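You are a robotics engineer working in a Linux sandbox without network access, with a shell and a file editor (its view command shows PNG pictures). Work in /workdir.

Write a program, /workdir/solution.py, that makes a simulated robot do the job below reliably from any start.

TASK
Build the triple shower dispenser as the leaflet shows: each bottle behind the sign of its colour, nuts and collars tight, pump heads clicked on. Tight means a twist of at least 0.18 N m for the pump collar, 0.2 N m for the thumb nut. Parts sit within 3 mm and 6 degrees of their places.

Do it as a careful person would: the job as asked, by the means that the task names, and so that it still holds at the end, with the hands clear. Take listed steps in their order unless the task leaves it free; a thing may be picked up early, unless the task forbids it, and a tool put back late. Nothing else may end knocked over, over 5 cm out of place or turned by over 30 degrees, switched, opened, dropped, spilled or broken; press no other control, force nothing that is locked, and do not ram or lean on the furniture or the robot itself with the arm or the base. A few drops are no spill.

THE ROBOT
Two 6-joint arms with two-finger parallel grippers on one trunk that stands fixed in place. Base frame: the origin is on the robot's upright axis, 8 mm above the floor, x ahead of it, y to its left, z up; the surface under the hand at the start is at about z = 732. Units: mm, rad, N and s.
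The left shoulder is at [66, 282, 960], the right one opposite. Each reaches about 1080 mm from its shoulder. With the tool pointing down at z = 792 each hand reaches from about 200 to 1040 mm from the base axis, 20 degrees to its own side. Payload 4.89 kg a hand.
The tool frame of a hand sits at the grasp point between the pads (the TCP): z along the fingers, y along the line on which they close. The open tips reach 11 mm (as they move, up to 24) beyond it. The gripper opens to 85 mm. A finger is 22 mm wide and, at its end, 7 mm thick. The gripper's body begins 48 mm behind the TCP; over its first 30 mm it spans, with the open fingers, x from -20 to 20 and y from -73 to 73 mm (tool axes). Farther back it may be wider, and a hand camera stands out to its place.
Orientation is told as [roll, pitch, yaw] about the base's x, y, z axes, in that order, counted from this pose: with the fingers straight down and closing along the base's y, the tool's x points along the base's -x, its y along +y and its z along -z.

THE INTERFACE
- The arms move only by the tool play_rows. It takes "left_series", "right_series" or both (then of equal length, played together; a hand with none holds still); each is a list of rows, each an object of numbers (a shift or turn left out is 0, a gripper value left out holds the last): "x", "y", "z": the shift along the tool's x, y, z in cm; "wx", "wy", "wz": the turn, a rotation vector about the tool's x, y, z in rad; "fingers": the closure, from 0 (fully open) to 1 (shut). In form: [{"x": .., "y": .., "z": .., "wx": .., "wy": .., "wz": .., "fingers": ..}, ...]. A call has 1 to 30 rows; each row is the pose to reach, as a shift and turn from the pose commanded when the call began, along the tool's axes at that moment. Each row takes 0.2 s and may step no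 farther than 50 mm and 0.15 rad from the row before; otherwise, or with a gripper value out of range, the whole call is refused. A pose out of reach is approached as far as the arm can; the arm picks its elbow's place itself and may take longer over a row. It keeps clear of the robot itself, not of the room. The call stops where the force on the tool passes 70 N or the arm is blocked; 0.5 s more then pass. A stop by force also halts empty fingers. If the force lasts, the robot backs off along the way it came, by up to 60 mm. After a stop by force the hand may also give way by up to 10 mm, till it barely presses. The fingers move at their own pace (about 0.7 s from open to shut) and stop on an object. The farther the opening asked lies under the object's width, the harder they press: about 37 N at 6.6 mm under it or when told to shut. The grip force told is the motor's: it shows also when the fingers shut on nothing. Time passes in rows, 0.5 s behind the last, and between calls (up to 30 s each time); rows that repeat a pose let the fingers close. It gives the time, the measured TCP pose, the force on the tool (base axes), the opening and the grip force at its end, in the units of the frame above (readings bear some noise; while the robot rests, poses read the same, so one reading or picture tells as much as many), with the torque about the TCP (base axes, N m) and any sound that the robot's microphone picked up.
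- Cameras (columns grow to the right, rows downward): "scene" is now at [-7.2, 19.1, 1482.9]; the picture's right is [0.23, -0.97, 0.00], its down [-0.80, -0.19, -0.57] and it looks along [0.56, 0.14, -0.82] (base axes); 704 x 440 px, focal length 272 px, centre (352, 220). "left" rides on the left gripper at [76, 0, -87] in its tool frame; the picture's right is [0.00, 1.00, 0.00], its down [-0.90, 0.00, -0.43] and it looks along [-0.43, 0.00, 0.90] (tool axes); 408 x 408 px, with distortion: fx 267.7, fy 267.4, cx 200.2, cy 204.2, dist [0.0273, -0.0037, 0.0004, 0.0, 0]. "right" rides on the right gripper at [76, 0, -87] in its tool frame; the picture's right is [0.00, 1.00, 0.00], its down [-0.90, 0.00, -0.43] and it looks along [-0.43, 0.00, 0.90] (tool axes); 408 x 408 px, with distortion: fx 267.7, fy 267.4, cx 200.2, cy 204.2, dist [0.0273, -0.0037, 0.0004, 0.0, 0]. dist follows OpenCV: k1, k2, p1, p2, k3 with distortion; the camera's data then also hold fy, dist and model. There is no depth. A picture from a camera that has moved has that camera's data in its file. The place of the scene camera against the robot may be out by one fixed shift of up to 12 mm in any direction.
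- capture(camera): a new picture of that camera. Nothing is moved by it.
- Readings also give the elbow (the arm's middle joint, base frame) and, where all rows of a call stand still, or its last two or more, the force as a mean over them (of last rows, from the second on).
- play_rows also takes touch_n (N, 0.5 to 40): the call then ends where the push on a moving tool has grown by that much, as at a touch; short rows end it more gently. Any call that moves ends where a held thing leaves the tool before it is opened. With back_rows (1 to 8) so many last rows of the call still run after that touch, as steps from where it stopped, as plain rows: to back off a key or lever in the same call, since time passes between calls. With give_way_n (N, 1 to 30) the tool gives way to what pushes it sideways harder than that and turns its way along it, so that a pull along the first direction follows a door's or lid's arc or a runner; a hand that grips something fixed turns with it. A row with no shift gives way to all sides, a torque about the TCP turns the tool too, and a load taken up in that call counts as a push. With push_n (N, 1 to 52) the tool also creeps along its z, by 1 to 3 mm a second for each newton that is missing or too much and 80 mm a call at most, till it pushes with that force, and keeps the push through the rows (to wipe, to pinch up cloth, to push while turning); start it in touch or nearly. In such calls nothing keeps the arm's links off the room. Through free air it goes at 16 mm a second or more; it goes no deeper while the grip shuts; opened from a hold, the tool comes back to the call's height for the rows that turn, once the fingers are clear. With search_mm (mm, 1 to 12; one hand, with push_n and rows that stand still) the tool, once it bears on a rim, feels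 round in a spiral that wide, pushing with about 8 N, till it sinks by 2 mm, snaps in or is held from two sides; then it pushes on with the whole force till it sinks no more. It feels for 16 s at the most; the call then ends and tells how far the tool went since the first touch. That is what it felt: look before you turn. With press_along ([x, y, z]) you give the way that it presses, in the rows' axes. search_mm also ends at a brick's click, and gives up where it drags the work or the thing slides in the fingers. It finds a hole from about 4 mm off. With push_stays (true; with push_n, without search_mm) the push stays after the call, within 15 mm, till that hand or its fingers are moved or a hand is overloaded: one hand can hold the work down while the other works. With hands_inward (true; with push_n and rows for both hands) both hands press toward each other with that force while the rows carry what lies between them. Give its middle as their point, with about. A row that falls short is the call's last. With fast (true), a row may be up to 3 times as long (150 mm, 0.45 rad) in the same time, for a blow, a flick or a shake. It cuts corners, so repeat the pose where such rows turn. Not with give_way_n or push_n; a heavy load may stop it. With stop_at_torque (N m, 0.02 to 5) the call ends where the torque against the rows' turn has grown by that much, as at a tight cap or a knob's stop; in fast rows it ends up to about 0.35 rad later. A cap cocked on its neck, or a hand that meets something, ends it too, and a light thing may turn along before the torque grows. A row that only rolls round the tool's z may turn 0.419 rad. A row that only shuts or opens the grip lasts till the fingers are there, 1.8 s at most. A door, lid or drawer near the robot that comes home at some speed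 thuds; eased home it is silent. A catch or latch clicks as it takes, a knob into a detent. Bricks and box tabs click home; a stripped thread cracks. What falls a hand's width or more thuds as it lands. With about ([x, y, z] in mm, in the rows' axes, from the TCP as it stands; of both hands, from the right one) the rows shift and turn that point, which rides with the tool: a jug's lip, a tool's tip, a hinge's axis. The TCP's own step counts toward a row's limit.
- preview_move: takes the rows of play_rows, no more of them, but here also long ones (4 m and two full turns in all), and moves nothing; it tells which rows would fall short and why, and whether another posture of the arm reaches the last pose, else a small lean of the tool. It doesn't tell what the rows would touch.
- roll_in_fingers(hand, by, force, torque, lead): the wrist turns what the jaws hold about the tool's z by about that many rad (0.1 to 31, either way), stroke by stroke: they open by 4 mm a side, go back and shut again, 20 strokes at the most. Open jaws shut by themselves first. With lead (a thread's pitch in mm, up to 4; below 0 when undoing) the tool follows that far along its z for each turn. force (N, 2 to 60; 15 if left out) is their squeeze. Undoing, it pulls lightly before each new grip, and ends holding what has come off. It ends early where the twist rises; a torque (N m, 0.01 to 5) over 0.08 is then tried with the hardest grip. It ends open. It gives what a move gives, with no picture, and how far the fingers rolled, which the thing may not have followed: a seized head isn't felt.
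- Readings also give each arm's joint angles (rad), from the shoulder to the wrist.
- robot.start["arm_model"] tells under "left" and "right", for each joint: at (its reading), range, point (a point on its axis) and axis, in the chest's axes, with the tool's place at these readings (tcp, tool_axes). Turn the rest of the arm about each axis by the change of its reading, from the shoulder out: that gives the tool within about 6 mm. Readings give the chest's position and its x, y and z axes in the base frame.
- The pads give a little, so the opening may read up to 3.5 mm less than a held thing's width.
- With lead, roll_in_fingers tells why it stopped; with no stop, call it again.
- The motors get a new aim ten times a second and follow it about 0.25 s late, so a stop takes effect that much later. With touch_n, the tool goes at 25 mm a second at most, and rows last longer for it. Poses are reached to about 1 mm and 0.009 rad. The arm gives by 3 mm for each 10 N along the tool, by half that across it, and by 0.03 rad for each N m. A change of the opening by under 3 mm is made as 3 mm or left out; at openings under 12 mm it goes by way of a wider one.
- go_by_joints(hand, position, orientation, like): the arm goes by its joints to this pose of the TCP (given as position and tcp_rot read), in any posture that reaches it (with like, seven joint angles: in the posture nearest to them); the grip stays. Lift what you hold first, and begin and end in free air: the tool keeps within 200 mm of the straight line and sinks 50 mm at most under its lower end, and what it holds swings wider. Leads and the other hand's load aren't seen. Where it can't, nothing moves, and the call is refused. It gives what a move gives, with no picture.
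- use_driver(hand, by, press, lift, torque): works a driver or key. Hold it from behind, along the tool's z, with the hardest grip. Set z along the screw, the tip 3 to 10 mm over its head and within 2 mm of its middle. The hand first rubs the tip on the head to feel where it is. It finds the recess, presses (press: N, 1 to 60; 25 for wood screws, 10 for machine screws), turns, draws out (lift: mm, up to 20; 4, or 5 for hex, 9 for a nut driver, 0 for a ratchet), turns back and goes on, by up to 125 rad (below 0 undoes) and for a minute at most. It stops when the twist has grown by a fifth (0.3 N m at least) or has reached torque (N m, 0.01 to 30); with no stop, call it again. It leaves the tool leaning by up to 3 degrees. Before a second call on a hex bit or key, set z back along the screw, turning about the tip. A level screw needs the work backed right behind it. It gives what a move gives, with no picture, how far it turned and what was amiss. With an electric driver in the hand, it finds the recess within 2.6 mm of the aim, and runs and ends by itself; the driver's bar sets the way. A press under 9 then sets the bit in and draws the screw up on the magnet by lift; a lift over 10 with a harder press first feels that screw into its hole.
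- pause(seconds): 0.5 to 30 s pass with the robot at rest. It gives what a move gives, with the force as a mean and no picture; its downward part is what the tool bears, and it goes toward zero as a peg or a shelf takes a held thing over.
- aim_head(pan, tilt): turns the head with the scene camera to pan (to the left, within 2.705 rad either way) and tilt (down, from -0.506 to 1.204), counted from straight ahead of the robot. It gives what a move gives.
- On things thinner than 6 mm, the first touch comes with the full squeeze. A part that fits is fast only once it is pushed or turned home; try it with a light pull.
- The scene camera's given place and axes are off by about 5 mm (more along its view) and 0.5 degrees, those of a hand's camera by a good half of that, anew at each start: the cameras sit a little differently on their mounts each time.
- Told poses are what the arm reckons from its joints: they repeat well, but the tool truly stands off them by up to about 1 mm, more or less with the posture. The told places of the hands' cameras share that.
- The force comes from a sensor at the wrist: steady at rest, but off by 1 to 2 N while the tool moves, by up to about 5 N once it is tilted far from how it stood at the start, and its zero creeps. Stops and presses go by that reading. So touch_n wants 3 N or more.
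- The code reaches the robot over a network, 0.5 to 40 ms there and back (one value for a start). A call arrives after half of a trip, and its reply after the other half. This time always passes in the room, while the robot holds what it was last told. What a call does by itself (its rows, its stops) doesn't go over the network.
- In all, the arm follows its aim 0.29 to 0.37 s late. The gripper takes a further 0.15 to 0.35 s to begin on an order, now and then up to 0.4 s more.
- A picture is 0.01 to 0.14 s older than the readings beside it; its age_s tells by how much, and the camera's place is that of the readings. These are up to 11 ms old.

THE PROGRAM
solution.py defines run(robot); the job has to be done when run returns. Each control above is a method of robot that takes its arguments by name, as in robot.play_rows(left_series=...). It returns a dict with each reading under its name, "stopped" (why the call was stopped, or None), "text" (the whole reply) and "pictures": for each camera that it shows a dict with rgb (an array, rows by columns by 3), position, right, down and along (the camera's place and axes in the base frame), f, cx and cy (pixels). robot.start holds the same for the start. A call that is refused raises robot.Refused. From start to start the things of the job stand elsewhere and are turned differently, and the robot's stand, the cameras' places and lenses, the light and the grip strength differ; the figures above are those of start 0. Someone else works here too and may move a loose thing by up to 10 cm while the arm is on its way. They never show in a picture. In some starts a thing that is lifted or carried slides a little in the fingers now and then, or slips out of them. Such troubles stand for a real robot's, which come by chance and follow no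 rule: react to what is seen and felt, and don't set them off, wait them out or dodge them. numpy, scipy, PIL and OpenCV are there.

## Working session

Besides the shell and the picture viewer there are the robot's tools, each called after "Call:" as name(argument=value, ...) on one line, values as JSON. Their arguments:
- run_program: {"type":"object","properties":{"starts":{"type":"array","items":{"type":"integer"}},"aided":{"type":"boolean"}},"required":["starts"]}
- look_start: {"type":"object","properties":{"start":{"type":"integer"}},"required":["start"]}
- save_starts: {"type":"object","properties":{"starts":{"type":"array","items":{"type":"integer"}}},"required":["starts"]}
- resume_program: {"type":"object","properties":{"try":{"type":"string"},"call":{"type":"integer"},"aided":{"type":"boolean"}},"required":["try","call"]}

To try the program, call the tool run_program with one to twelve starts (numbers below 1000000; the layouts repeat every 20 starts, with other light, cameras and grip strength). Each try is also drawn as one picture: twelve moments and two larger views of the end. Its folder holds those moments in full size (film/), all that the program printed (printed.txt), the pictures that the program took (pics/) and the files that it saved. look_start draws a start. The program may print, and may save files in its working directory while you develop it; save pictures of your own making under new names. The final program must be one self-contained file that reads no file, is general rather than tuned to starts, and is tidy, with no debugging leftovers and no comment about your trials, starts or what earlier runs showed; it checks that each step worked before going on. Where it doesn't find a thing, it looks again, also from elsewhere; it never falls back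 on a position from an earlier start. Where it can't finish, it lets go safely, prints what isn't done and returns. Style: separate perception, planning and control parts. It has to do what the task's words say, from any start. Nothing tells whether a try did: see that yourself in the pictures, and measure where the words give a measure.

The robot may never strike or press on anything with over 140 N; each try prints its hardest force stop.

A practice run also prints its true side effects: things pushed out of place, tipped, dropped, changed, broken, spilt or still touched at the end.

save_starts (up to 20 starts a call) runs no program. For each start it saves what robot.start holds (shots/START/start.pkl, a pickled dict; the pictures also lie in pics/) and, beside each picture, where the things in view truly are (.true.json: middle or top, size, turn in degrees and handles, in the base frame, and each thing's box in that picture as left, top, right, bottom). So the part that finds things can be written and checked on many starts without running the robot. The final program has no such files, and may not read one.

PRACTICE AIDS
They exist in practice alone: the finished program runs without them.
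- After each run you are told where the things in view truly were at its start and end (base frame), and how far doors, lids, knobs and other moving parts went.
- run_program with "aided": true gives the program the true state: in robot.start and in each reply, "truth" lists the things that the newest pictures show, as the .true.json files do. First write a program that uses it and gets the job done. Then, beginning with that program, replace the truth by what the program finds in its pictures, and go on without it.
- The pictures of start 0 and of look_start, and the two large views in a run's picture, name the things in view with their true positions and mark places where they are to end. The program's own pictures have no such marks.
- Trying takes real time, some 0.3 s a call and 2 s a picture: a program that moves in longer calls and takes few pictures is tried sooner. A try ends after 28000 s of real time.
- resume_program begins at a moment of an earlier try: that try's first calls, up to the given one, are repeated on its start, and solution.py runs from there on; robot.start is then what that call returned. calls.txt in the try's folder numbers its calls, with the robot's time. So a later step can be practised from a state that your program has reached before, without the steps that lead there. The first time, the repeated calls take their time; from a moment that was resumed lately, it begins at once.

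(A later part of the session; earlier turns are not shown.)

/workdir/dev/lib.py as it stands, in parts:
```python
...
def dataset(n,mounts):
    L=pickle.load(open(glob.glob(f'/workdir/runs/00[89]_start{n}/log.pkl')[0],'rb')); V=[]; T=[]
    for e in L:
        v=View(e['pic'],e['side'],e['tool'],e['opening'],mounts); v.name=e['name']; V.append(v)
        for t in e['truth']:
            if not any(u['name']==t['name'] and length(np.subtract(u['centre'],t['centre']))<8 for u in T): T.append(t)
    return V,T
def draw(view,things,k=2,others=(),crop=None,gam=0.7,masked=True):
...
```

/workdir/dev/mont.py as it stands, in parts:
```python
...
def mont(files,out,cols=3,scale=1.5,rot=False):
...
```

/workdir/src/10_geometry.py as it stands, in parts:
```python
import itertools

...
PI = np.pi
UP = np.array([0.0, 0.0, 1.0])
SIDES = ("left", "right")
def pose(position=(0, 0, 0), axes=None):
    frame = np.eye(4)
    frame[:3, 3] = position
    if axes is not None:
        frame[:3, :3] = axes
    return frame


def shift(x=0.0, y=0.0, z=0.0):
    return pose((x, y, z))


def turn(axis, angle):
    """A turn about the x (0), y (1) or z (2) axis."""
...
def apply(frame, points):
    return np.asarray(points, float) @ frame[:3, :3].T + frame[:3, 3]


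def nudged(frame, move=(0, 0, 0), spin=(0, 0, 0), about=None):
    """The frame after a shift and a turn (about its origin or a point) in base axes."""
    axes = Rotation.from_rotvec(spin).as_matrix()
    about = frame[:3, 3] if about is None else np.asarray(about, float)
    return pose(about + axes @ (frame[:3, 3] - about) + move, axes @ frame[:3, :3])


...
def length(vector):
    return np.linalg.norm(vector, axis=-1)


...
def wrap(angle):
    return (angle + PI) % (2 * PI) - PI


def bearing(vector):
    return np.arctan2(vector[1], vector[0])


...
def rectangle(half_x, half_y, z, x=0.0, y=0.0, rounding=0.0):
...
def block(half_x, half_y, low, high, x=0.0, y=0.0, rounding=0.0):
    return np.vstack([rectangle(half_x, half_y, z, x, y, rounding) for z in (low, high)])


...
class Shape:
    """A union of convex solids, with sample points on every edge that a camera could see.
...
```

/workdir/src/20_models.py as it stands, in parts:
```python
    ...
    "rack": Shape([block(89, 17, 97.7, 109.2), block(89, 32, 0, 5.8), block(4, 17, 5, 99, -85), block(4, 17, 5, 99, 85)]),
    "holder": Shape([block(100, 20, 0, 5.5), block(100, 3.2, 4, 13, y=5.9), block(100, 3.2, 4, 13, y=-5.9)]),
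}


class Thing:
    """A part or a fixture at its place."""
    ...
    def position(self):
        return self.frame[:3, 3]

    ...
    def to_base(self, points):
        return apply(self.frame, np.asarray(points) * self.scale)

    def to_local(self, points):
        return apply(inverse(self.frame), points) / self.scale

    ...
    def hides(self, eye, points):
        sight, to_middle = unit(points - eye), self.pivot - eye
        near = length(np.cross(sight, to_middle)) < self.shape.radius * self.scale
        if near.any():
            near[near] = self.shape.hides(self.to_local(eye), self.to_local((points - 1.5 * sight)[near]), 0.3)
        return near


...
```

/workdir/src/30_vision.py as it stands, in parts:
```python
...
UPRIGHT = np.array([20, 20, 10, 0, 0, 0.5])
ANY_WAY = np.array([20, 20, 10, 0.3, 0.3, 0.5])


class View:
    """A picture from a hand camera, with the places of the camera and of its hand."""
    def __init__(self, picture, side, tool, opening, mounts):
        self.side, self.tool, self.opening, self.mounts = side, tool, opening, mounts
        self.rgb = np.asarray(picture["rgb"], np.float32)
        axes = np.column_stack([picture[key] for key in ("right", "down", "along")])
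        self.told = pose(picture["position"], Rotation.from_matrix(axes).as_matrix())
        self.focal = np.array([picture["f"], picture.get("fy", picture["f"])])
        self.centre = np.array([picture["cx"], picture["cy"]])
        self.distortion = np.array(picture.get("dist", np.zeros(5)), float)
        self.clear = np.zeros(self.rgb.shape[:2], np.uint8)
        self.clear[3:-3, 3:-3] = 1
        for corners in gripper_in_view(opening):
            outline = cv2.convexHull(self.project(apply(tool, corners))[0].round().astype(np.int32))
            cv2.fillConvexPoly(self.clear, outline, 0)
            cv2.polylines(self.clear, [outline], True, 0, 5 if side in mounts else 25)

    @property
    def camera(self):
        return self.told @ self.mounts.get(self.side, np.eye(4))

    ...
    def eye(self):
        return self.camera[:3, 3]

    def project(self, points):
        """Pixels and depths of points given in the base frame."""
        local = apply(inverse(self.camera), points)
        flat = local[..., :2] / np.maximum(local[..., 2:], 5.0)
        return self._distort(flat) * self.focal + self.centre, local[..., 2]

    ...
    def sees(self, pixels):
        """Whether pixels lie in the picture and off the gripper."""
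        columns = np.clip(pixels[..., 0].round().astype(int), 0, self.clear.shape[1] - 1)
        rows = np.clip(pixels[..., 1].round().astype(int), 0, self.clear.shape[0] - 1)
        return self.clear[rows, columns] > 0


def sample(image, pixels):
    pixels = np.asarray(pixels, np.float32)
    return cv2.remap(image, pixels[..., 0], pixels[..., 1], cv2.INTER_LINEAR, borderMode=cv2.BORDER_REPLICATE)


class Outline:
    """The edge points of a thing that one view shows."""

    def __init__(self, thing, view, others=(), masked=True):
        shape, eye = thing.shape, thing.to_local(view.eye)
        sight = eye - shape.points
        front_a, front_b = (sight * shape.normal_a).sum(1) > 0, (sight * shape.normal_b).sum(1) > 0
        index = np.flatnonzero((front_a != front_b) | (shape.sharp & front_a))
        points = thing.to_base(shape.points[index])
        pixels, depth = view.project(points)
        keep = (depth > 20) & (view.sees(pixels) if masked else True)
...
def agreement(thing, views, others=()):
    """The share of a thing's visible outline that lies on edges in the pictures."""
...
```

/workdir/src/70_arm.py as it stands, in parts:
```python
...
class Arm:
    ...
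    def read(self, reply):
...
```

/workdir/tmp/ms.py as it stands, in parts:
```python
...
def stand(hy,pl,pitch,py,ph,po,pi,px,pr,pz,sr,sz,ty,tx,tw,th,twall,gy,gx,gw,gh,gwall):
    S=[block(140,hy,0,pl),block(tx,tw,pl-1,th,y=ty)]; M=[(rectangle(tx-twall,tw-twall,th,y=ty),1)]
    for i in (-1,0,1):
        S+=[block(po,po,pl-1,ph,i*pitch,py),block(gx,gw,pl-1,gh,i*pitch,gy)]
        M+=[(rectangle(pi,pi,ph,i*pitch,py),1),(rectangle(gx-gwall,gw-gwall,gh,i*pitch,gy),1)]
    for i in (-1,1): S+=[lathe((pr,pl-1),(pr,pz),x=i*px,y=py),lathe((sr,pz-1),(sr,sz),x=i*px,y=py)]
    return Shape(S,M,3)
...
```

View /workdir/tmp/m.png

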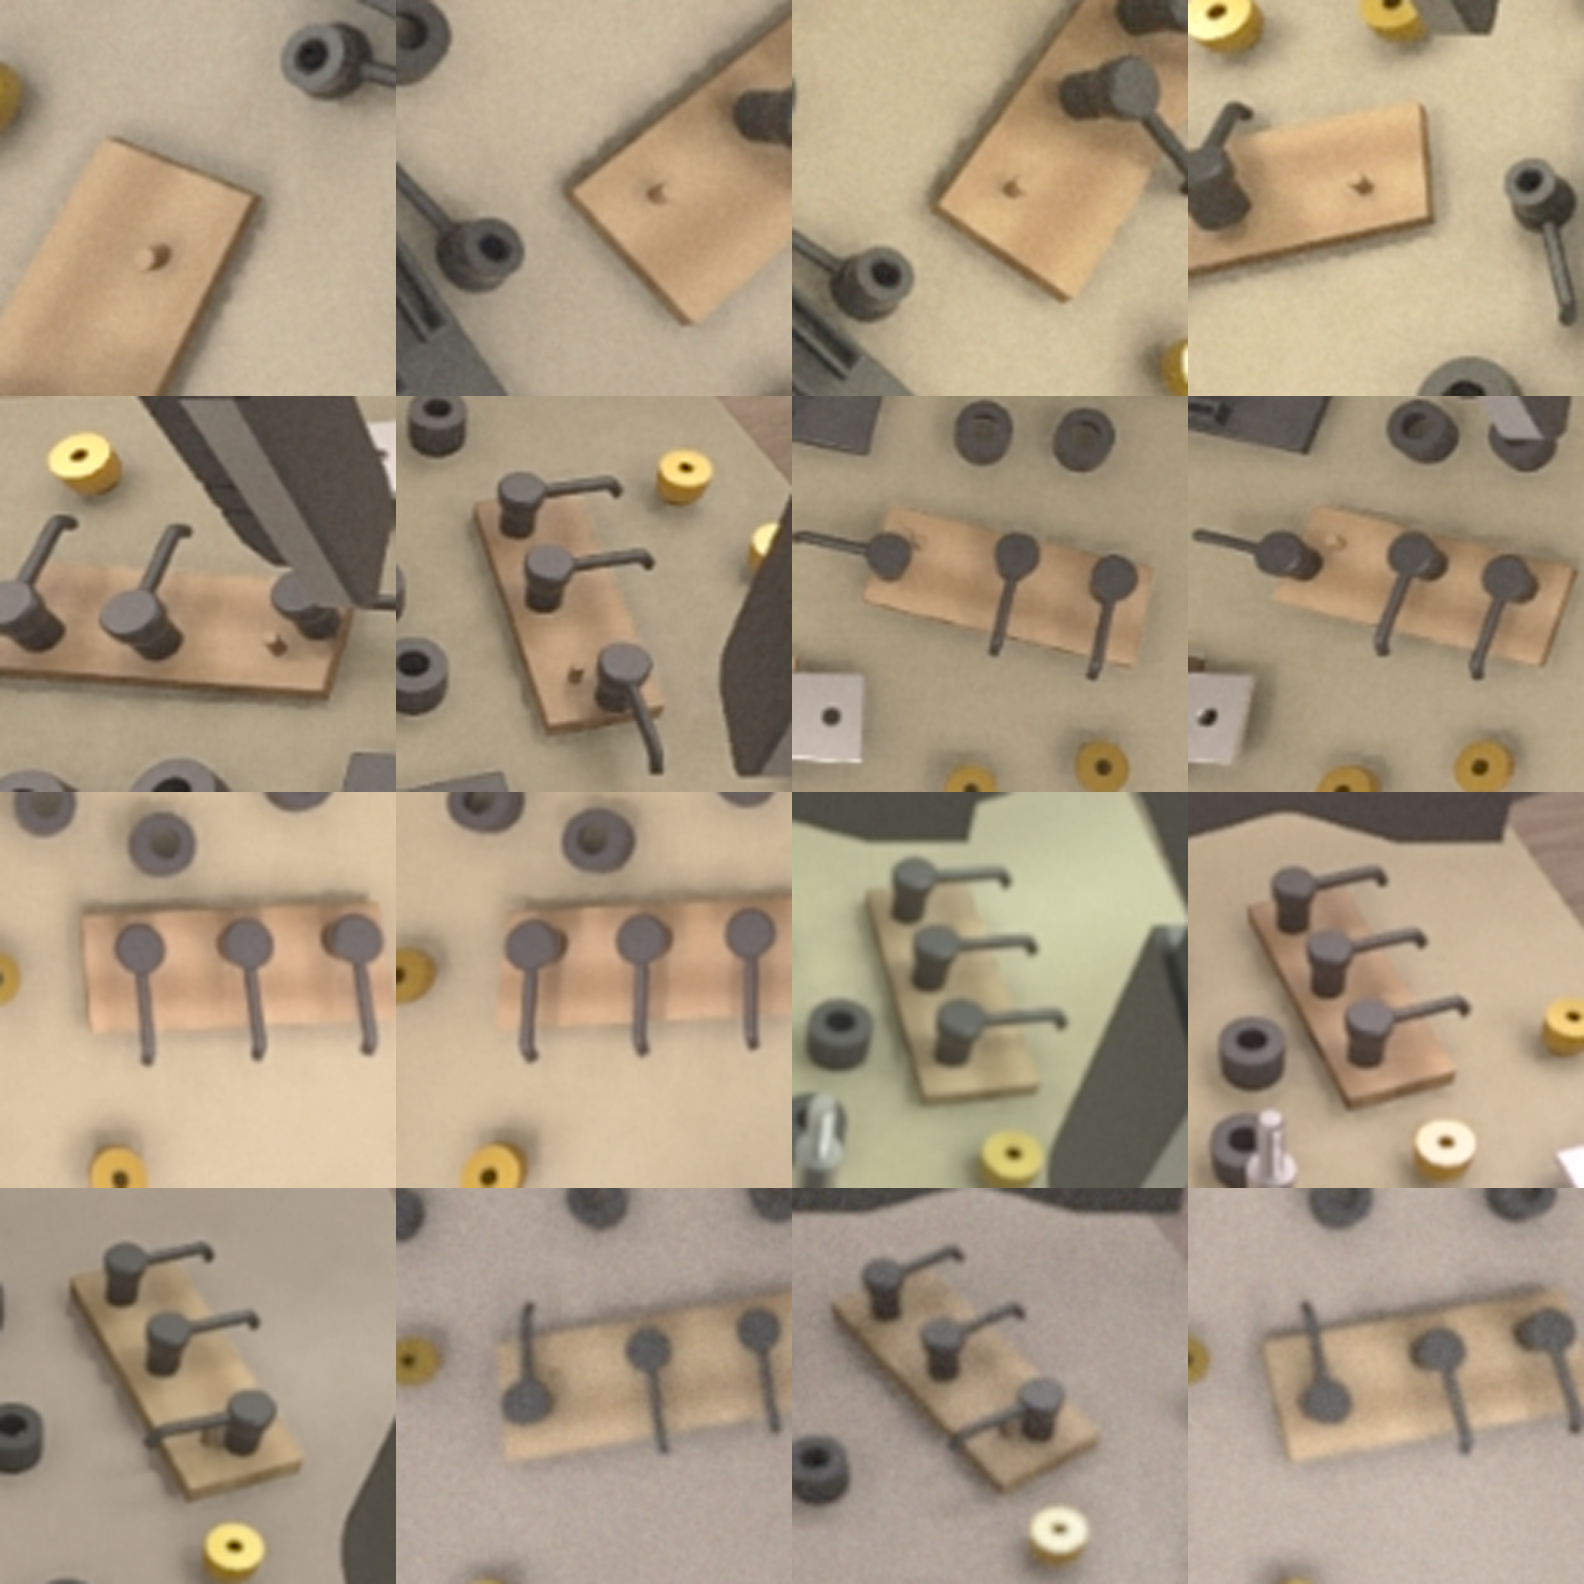

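```bash
cd /workdir
python3 - <<'EOF'
import re
p='/workdir/src/30_vision.py'; s=open(p).read()
s=s.replace('''            cv2.polylines(self.clear, [outline], True, 0, 5 if side in mounts else 25)
''','''            cv2.polylines(self.clear, [outline], True, 0, 5 if side in mounts else 25)
        palm = np.median(sample(self.rgb, self.project(apply(tool, PALM_POINTS))[0]), axis=(0, 1)) + 3
        self.white = palm / palm.mean() * np.percentile(self.rgb.mean(2)[self.clear > 0], 80)
''')
s=s.replace('''ANY_WAY = np.array([20, 20, 10, 0.3, 0.3, 0.5])
''','''ANY_WAY = np.array([20, 20, 10, 0.3, 0.3, 0.5])
PALM_POINTS = np.stack(np.meshgrid(np.linspace(32, 36, 8), np.linspace(-12, 12, 40), [-64.5]), -1)[:, :, 0]
PAINTS = ("dark", "blue", "green", "yellow", "wood", "pale")
''')
s=s.replace('''        return self.clear[rows, columns] > 0
''','''        return self.clear[rows, columns] > 0

    def paints(self, rgb):
        """How well colours of this picture suit each paint, from 0 to 1. The black palm gives the white balance."""
        red, green, blue = np.moveaxis(np.log((rgb + 3) / self.white), -1, 0)
        warm, gold, light = red - green, green - blue, (red + green + blue) / 3
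        grey = ramp(np.hypot(warm, gold), 0.42, 0.27)
        return np.stack([grey * ramp(light, -0.4, -0.7),
                         ramp(warm + gold, -0.35, -0.55),
                         ramp(warm, -0.15, -0.3) * ramp(gold, -0.05, 0.1),
                         ramp(warm + 2 * gold, 0.8, 1.2) * ramp(warm, -0.15, -0.05),
                         ramp(warm + gold, 0.25, 0.45) * ramp(warm, 0.02, 0.12),
                         grey * ramp(light, -0.9, -0.55)], -1)


def ramp(value, zero, one):
    return np.clip((value - zero) / (one - zero), 0, 1)
''')
open(p,'w').write(s)
EOF
cat > tmp/a.py <<'EOF'
exec(open('/workdir/dev/lib.py').read())
ims=[]
for n in (0,4,7,13):
    V,T=dataset(n,{})
    for v in (V[0],V[3],V[12]):
        px=v.project(apply(v.tool,PALM_POINTS))[0]; print(px.min((0,1)),px.max((0,1)),v.white)
        P=v.paints(cv2.GaussianBlur(v.rgb,(0,0),0.8))
        cols=np.array([[90,0,90],[255,0,0],[0,200,0],[0,200,120],[0,40,130],[110,110,110]])
        ims+=[(v.rgb/v.white*200).clip(0,255).astype(np.uint8)[...,::-1],(P@cols).clip(0,255).astype(np.uint8)]
mont(ims,'tmp/m.png',6,0.8)
EOF
python3 tmp/a.py
```

```text
[111.57 402.42] [286.91 419.8 ] [202.16 211.65 191.2 ]
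[112.05 400.19] [287.85 417.72] [209.96 219.62 201.42]
[106.63 403.58] [286.86 421.4 ] [188.79 173.34 163.86]
[113.09 402.51] [288.8  419.99] [122.24 106.08 105.68]
[110.86 404.67] [288.   422.19] [125.17 106.13 105.7 ]
[107.22 405.35] [287.36 423.06] [119.37 114.5  107.13]
[111.07 403.81] [287.39 421.28] [111.1  111.54 105.36]
[114.43 401.72] [289.89 419.18] [115.62 120.06 112.32]
[107.06 404.61] [286.19 422.37] [140.94 128.68 125.38]
[113.16 401.23] [288.12 418.71] [134.42 153.49 152.09]
[110.58 399.06] [286.03 416.57] [128.8  148.58 149.62]
[108.69 400.07] [286.97 418.03] [162.75 165.18 164.07]
```

View /workdir/tmp/m.png

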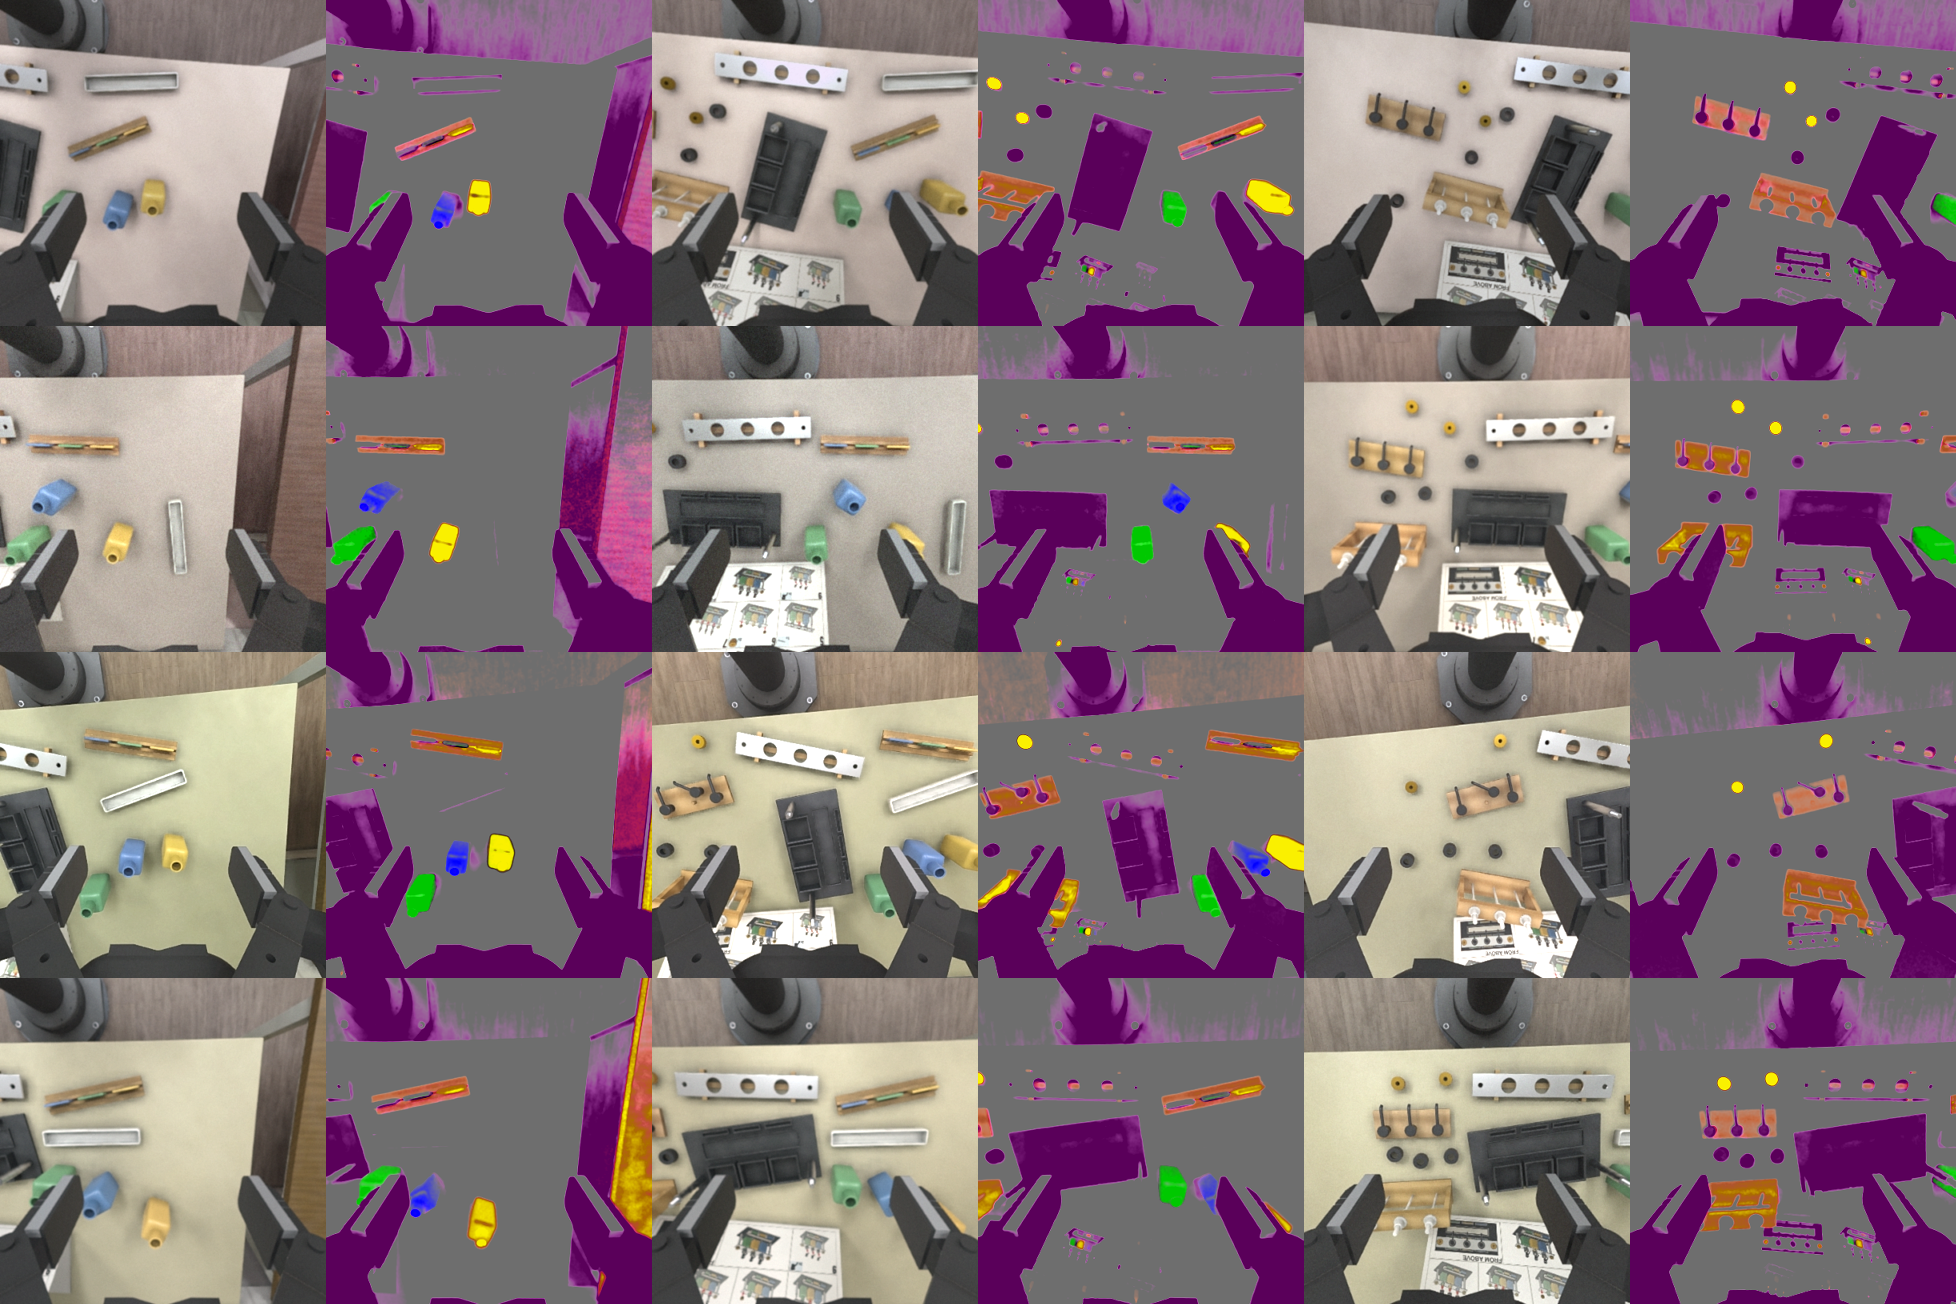

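```bash
cd /workdir && python3 - <<'EOF'
p='/workdir/src/30_vision.py'; s=open(p).read()
s=s.replace('''        palm = np.median(sample(self.rgb, self.project(apply(tool, PALM_POINTS))[0]), axis=(0, 1)) + 3
        self.white = palm / palm.mean() * np.percentile(self.rgb.mean(2)[self.clear > 0], 80)
''','''        black = np.median(self.rgb[self.clear == 0], axis=0) + 3
        self.white = black / black.mean() * np.percentile(self.rgb[self.clear > 0].mean(1), 80)
''')
s=s.replace('''PALM_POINTS = np.stack(np.meshgrid(np.linspace(32, 36, 8), np.linspace(-12, 12, 40), [-64.5]), -1)[:, :, 0]
''','')
s=s.replace("The black palm gives","The gripper gives").replace("ramp(light, -0.4, -0.7)","ramp(light, -0.3, -0.6)").replace("ramp(warm + gold, -0.35, -0.55)","ramp(warm + gold, -0.2, -0.4) * ramp(gold, 0, -0.1)")
open(p,'w').write(s)
p='/workdir/src/20_models.py'; s=open(p).read()
s=s.replace('''    "holder": Shape([block(100, 20, 0, 5.5), block(100, 3.2, 4, 13, y=5.9), block(100, 3.2, 4, 13, y=-5.9)]),
''','''    "holder": Shape([block(100, 20, 0, 5.5), block(100, 3.2, 4, 13, y=5.9), block(100, 3.2, 4, 13, y=-5.9)]),
    "board": Shape([block(85, 33, 0, 10)]),
    "leaflet": Shape([np.vstack([rectangle(215, 2, 0), rectangle(215, 2, 272, y=140)])], step=8.0),
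''')
open(p,'w').write(s)
EOF
cat > src/40_search.py <<'EOF'
# =============================================================================
# PERCEPTION: searching the table, and calibrating the cameras
# =============================================================================
PAINT_OF = {"stand": "dark", "collar": "dark", "head": "dark", "nut": "yellow", "rack": "wood", "holder": "wood",
            "board": "wood", "tray": "pale", "bar": "pale", "insert": "pale", "leaflet": "pale"}
DIRECTIONS = 8


def paint_index(thing):
    return PAINTS.index(thing.colour or PAINT_OF[thing.kind])


def likeness(thing, views, others=()):
    """How well a thing's outline and paint agree with the views, from 0 to 1."""
    found, total = 0.0, 1e-6
    for view in views:
        outline = Outline(thing, view, others)
        if outline.rim.any():
            inside = (outline.pixels - 2 * outline.normals)[outline.rim]
            found += outline.sizes[outline.rim] @ view.paints(sample(view.rgb, inside[None])[0])[:, paint_index(thing)]
            total += outline.sizes[outline.rim].sum()
    return agreement(thing, views, others) * ramp(found / total, 0.0, 0.5)


class Chart:
    """Maps of a part of the table at several heights: edges by direction, and paints, merged from several views."""

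    def __init__(self, views, level, low, high, cell):
        self.views, self.level, self.low, self.cell = views, level, np.array(low, float), cell
        self.size = np.ceil((np.array(high) - low) / cell).astype(int)
        self.margin = round(120 / cell)
        self.features = [self._features(view) for view in views]
        self.layers = {}

    def _features(self, view):
        xs, ys = (self.low[i] + self.cell * np.arange(-self.margin, self.size[i] + self.margin) for i in (0, 1))
        points = np.stack(np.broadcast_arrays(xs, ys[:, None], self.level), -1)
        pixels, depth = view.project(points)
        rgb = sample(cv2.GaussianBlur(view.rgb, (0, 0), 0.7), pixels)
        tone = np.log(rgb + 0.25 * view.white.astype(np.float32))
        tone = 2 * tone - tone.mean(2, keepdims=True)
        dx, dy = cv2.Sobel(tone, -1, 1, 0, scale=0.25), cv2.Sobel(tone, -1, 0, 1, scale=0.25)
        xx, xy, yy = ((a * b).mean(2) for a, b in ((dx, dx), (dx, dy), (dy, dy)))
        angles = np.arange(DIRECTIONS, dtype=np.float32) * 2 * PI / DIRECTIONS
        edges = ((xx - yy)[..., None] * np.cos(angles) + 2 * xy[..., None] * np.sin(angles))
        edges = np.maximum(edges / (xx + yy + 0.06 ** 2)[..., None], 0) ** 2
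        edges = 0.5 * edges + 0.5 * cv2.dilate(edges, None)
        weight = cv2.erode((view.sees(pixels) & (depth > 30)).astype(np.uint8), None) * (
            (view.eye[2] - self.level) / length(points - view.eye) ** 2 * 400) ** 3
        return (np.dstack([edges, view.paints(rgb), np.ones_like(xx)]) * weight[..., None]).astype(np.float32)

    def layer(self, height):
        height = 6 * round(height / 6)
        if height not in self.layers:
            total = 0
            for view, features in zip(self.views, self.features):
                zoom = (view.eye[2] - self.level) / (view.eye[2] - self.level - height)
                offset = (view.eye[:2] - self.low) / self.cell * (1 - zoom) + self.margin
                total = total + cv2.warpAffine(features, np.column_stack([np.eye(2) * zoom, offset]),
                                               self.size.tolist(), flags=cv2.INTER_LINEAR | cv2.WARP_INVERSE_MAP)
            maps = np.moveaxis(255 * total[..., :-1] / (total[..., -1:] + 0.002), -1, 0).astype(np.uint8)
            maps[:, [0, -1]] = maps[:, :, [0, -1]] = 0
            self.layers[height] = maps
        return self.layers[height]

    def probes(self, thing, count=60):
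        """Points on the thing's outline as seen from above, with their normals and a point just inside each."""
        shape, axes = thing.shape, thing.frame[:3, :3]
        up_a, up_b = shape.normal_a @ axes[2] > 0.05, shape.normal_b @ axes[2] > 0.05
        index = np.flatnonzero(((up_a != up_b) | (shape.sharp & up_a)) & (abs(shape.tangents @ axes[2]) < 0.95))
        points = thing.to_base(shape.points[index])
        index = index[~shape.hides(thing.to_local(thing.pivot + 3000 * UP), shape.points[index])
                      & (points[:, 2] < self.level + 150)]
        edges = np.cumsum(shape.sizes[index])
        index = index[np.searchsorted(edges, (np.arange(count) * 0.618 % 1) * edges[-1])]
        inside = shape.points[index] - 1.8 * (shape.normal_a + shape.normal_b)[index]
        normals = bearing((shape.tangents[index] @ axes.T).T) + PI / 2
        return thing.to_base(shape.points[index]), normals, thing.to_base(inside), shape.owner[index] >= 0

    def candidates(self, thing, count):
        """The likeliest places of a thing that keeps its height and tilt, but may be anywhere and turned any way."""
        points, normals, insides, solid = self.probes(thing)
        middle = thing.pivot
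        extent = length((points - middle)[:, :2]).max()
        paint = DIRECTIONS + paint_index(thing)
        first = np.argmax(solid)
        painted = self.layer(insides[first, 2] - self.level)[paint] > 50
        found = []
        for yaw in np.linspace(0, 2 * PI, int(np.ceil(2 * PI * extent / (1.6 * self.cell))), endpoint=False):
            spin = turn(2, yaw)[:2, :2] / self.cell
            direction = np.round((normals + yaw) / PI * DIRECTIONS).astype(int) % DIRECTIONS

            def lookup(point, channel):
                column, row = np.clip(cells + np.round(spin @ (point - middle)[:2]).astype(int), 0, self.size - 1).T
                return self.layer(point[2] - self.level)[channel, row, column] / 255

            cells = np.argwhere(painted & (self.layer(points[first, 2] - self.level)[direction[first]] > 25))[:, ::-1]
            cells = cells - np.round(spin @ (points[first] - middle)[:2]).astype(int)
            edge_sum, paint_sum = np.zeros((2, len(cells)))
            for i in range(len(points)):
                edge_sum += lookup(points[i], direction[i])
                paint_sum += lookup(insides[i], paint) if solid[i] else 0
                if i in (7, 19, len(points) - 1):
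                    best = np.argsort(-edge_sum * (paint_sum + 1))[:{7: 1500, 19: 200}.get(i, 8 * count)]
                    cells, edge_sum, paint_sum = cells[best], edge_sum[best], paint_sum[best]
            scores = edge_sum / len(points) * np.sqrt(paint_sum / solid.sum())
            found.append(np.column_stack([scores, self.low + cells * self.cell, np.full(len(cells), yaw)]))
        found, places = np.vstack(found), []
        while len(found) and len(places) < count:
            score, x, y, yaw = found[found[:, 0].argmax()]
            places.append((score, nudged(thing.frame, (x - middle[0], y - middle[1], 0), yaw * UP, middle)))
            found = found[(length(found[:, 1:3] - (x, y)) > 12)]
        return places


class Pads:
    """The edges of a hand's open finger pads, in a blend of several of its pictures that washes out the scene."""
    SHAPE = Shape([block(11, 3.5, -25, 11, y=y) for y in (-46.05, 46.05)], step=1.0)

    def __init__(self, views):
        self.view = copy.copy(views[0])
        self.view.rgb = np.percentile([view.rgb for view in views], 70, axis=0).astype(np.float32)

    def evidence(self, reach):
        outline = Outline(Thing("pads", self.view.tool, 1.0, shape=self.SHAPE), self.view, masked=False)
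        points = self.SHAPE.points[outline.index]
        offsets, weights = outline.evidence(reach)
        true_edge = outline.rim & ((abs(points[:, 1]) < 43) | (points[:, 2] > 10.9)) & (points[:, 2] > -22)
        return outline, offsets, weights * true_edge

    def rough_mount(self):
        view = self.view
        view.mounts[view.side] = np.eye(4)
        for reach in (14, 10, 6, 4, 2, 2):
            outline, offsets, weights = self.evidence(reach)
            rows = mount_rows(outline)[:, :3]
            normal = rows.T @ (rows * weights[:, None]) + np.eye(3) * 0.05 * reach ** 2
            view.mounts[view.side] = view.mounts[view.side] @ pose(np.linalg.solve(normal, rows.T @ (weights * offsets)))
        return weights.sum()


def mount_rows(outline):
    """How edge points move in the picture when the camera shifts and turns on its mount."""
    gradients, axes = outline.gradients(), outline.view.camera[:3, :3]
    return -np.hstack([gradients @ axes, np.cross(outline.points - outline.view.eye, gradients) @ axes])


def calibrate(stand, views, pads, reaches):
    """Adjusts the stand's place and size and the cameras' mounts together."""
    freedom = np.r_[5, 5, 10, 0.1, 0.05, np.tile([3, 3, 3, 0.007, 0.007, 0.007], 2)]
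    columns = {"left": slice(5, 11), "right": slice(11, 17)}
    mounts = views[0].mounts
    for reach in reaches:
        normal, pull = np.eye(17), np.zeros(17)
        outlines = [Outline(stand, view) for view in views]
        for index, (outline, offsets, weights) in enumerate([(o, *o.evidence(reach)) for o in outlines]
                                                            + [p.evidence(min(reach, 3)) for p in pads]):
            rows = np.zeros((len(offsets), 17))
            rows[:, columns[outline.view.side]] = mount_rows(outline)
            if index < len(views):
                gradients, arms = outline.gradients(), outline.points - stand.position
                rows[:, :5] = np.column_stack([gradients, np.cross(arms, gradients)[:, 2], (arms * gradients).sum(1)])
            else:
                weights = 10 * weights
            rows *= freedom
            normal += rows.T @ (rows * weights[:, None])
            pull += rows.T @ (weights * offsets)
        step = np.linalg.solve(normal, pull) * freedom
        stand.frame = nudged(stand.frame, step[:3], step[3] * UP)
        stand.scale *= 1 + step[4]
        for side, part in columns.items():
            mounts[side] = mounts[side] @ nudged(np.eye(4), step[part][:3], step[part][3:])


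EOF
sed -i 's/^import itertools/import copy\nimport itertools/' src/10_geometry.py
cat > tmp/a.py <<'EOF'
exec(open('/workdir/dev/lib.py').read())
out={}
for n in range(20):
    mounts={}; V,T=dataset(n,mounts); t0=time.time()
    st=[t for t in T if t['name']=='dispenser stand'][0]
    S=[v for v in V if v.name=='survey']
    pads=[Pads([v for v in S if v.side==s]) for s in SIDES]; pw=[p.rough_mount() for p in pads]; m0={s:mounts[s][:3,3].copy() for s in SIDES}
    ch=Chart(S,740,(250,-450),(1100,550),4.0)
    best=[]
    for sc in (0.92,0.96,1,1.04,1.08):
        for q,f in ch.candidates(Thing('stand',shift(z=740),sc),1): best.append((q,sc,f))
    q,sc,f=max(best,key=lambda b:b[0]); t1=time.time()
    R=[]
    for fl in (0,PI):
        t=Thing('stand',f@turn(2,fl),sc); keep=dict(mounts); calibrate(t,S,pads,(8,6,4,3,2)); R.append((agreement(t,S),t,dict(mounts))); mounts.update(keep)
    a,t,m=max(R,key=lambda r:r[0]); mounts.update(m); z1=t.position[2]
    pads=[Pads([v for v in V if v.side==s]) for s in SIDES]
    calibrate(t,V,pads,(5,4,3,3,2,2,1.5,1.5))
    print(n,'q %.2f a %.2f %.2f final %.2f'%(q,R[0][0],R[1][0],agreement(t,V)),'err',t.position-np.r_[st['centre'][:2],st['foot_top_z'][0]],'z1 %.1f'%(z1-t.position[2]),'yaw %.1f'%np.degrees(wrap(bearing(t.frame[:3,0])-np.radians(st['yaw']))),'len %.1f'%(t.scale*280-st['size'][0]),np.round(pw),*[np.round(x,1) for s in SIDES for x in (m0[s],mounts[s][:3,3]-m0[s])],'t %.1f %.1f'%(t1-t0,time.time()-t1))
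    out[n]=(dict(mounts),t.frame,t.scale)
pickle.dump(out,open('tmp/cal.pkl','wb'))
EOF
python3 tmp/a.py
```

```text
0 q 0.56 a 0.72 0.48 final 0.76 err [0.32 0.31 0.24] z1 -0.4 yaw 0.1 len -0.3 [178. 165.] [-0.8  4.   2.5] [ 0.5 -0.4 -0.1] [-0.1  1.4 -3.9] [-0.8  0.3 -0.3] t 2.4 1.0
1 q 0.57 a 0.77 0.51 final 0.80 err [-0.18  0.32 -0.08] z1 -0.5 yaw -0.0 len -0.0 [177. 191.] [ 0.1 -0.1 -3.8] [-0.1  0.1 -0.2] [-0.6  0.2  1. ] [ 0.1  0.5 -0.3] t 2.4 1.0
2 q 0.52 a 0.74 0.48 final 0.76 err [ 0.73 -0.63  0.45] z1 0.7 yaw -0.1 len -0.5 [173. 183.] [-0.5  0.5 -2.9] [-0.2 -0.  -0.1] [ 2.3  0.1 -0.1] [-0.2  0.3 -0.3] t 2.4 1.0
3 q 0.60 a 0.80 0.41 final 0.80 err [1.01 0.28 0.51] z1 0.3 yaw 0.1 len -0.6 [186. 172.] [ 0.4 -1.3 -1.3] [-0.8 -0.5  0.2] [ 2.8  1.7 -2.2] [-0.4 -0.2 -0.2] t 2.3 1.1
4 q 0.56 a 0.71 0.41 final 0.53 err [ 2.3   1.74 -2.86] z1 -0.6 yaw -0.0 len -0.1 [183.  86.] [ 4.9 -2.2 -0.6] [-1.2 -0.5  0. ] [-3.   0.2  1.9] [-0.7  0.4 -3.5] t 2.2 1.2
5 q 0.59 a 0.74 0.46 final 0.76 err [ 0.63 -0.31  1.02] z1 -0.5 yaw -0.4 len -0.4 [188. 174.] [-2.2 -2.5 -4.5] [-0.7  0.1 -0.1] [-1.1 -0.9 -4.5] [ 0.6 -0.2 -0.3] t 2.4 1.1
6 q 0.57 a 0.78 0.45 final 0.73 err [0.52 0.07 0.1 ] z1 0.9 yaw -0.1 len -0.5 [184. 163.] [-0.1 -0.3  0.8] [ 0.7  0.6 -0.4] [-2.1  0.5 -4.5] [-0.   0.2 -0.4] t 2.3 1.1
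7 q 0.52 a 0.67 0.36 final 0.75 err [0.38 0.85 0.1 ] z1 -0.5 yaw 0.3 len -0.4 [150. 182.] [ 1.2  1.8 -6.2] [-2.   1.  -0.6] [-1.3  1.7 -0.3] [-0.   0.1 -0.2] t 2.2 1.1
8 q 0.65 a 0.81 0.52 final 0.75 err [ 0.53 -1.13  0.86] z1 1.8 yaw 0.4 len -0.8 [160. 168.] [3.7 2.3 2.9] [-0.4  0.8 -1. ] [ 2.1 -0.5 -2.7] [-0.1  0.  -0.2] t 2.4 1.1
9 q 0.62 a 0.78 0.47 final 0.67 err [ 0.46 -1.14  3.91] z1 -2.3 yaw 0.0 len -3.1 [187. 151.] [-0.6 -0.5  0.7] [ 0.4 -0.5 -0. ] [-3.1  2.9 -2.2] [-0.2 -0.4 -0.3] t 2.6 1.2
10 q 0.58 a 0.75 0.47 final 0.73 err [ 0.59 -0.92 -0.17] z1 -0.1 yaw 0.4 len -0.9 [184. 199.] [ 0.1 -0.8  1.2] [ 0.8 -0.3 -0. ] [-0.9 -0.6 -1.2] [-0.1  0.2 -0.1] t 2.4 1.1
11 q 0.59 a 0.80 0.51 final 0.79 err [0.16 0.74 1.47] z1 0.2 yaw -0.3 len -0.8 [140. 183.] [ 2.6  5.  -2. ] [-0.2  0.4 -1. ] [ 0.6 -1.1 -4.1] [-0.4 -0.   0. ] t 2.6 1.2
12 q 0.64 a 0.80 0.43 final 0.79 err [-0.42 -0.02  0.62] z1 -0.3 yaw -0.2 len -0.6 [177. 180.] [-0.9  1.5 -0.7] [ 0.5 -0.3 -0.2] [ 2.   0.5 -1. ] [-1.2  0.1 -0.1] t 2.9 1.3
13 q 0.55 a 0.74 0.45 final 0.71 err [ 0.28 -0.33  1.  ] z1 0.8 yaw 0.4 len -1.6 [188. 190.] [0.  1.7 5.3] [-0.7  0.2 -0.2] [1.8 1.2 1.2] [-0.1 -0.1  0. ] t 2.9 1.1
14 q 0.61 a 0.71 0.39 final 0.52 err [-1.82 -1.89  4.27] z1 0.9 yaw -0.1 len -1.0 [167. 115.] [-1.9  4.3  0.1] [ 1.1  1.  -0.6] [-1.8 -1.6 -4.7] [ 1.  -0.9  0.8] t 2.5 1.2
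15 q 0.53 a 0.79 0.55 final 0.78 err [0.27 0.11 0.38] z1 0.0 yaw 0.0 len -0.7 [198. 187.] [2.6 0.3 3.8] [-0.5 -0.1 -0. ] [-0.7 -1.1  0.5] [-0.6  0.1 -0. ] t 2.4 1.1
16 q 0.63 a 0.76 0.48 final 0.78 err [0.03 0.42 0.41] z1 0.1 yaw 0.2 len -0.7 [204. 185.] [1.6 0.1 0. ] [-0.4 -0.1 -0. ] [ 0.9  2.  -2.7] [-0.4 -0.5  0.3] t 2.5 1.1
17 q 0.59 a 0.76 0.50 final 0.74 err [ 0.63 -0.16  0.87] z1 0.3 yaw -0.1 len -0.6 [157. 177.] [ 2.   1.7 -3.8] [-0.4 -0.  -0.4] [ 0.8  1.7 -2.1] [-0.3  0.5 -0.3] t 2.4 1.1
18 q 0.56 a 0.75 0.46 final 0.77 err [-0.15 -0.02  0.72] z1 -0.1 yaw 0.2 len -0.9 [180. 190.] [ 2.2  1.1 -3.6] [ 0.3  0.3 -0.4] [ 0.4  0.3 -1.3] [-0.5  0.1 -0.4] t 2.3 1.1
19 q 0.58 a 0.74 0.43 final 0.75 err [-0.94  0.09  0.47] z1 -1.0 yaw 0.3 len -1.5 [177. 188.] [2.6 1.1 3.3] [-0.4  0.2 -0.6] [ 0.2 -1.3 -3.5] [-0.2  0.7 -0.3] t 2.3 1.1
```

```bash
cd /workdir && cat > tmp/b.py <<'EOF'
exec(open('/workdir/dev/lib.py').read())
ims=[]
for n,s in ((4,'right'),(9,'right'),(14,'right'),(11,'left'),(7,'left'),(13,'left')):
    mounts={}; V,T=dataset(n,mounts)
    p=Pads([v for v in V if v.side==s and v.name=='survey']); p.rough_mount()
    ims.append(draw(p.view,[Thing('p',p.view.tool,1.0,shape=Pads.SHAPE)],2,masked=False)[:400])
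mont(ims,'tmp/m.png',2,1)
EOF
python3 tmp/b.py
```

```text
(no output)
```

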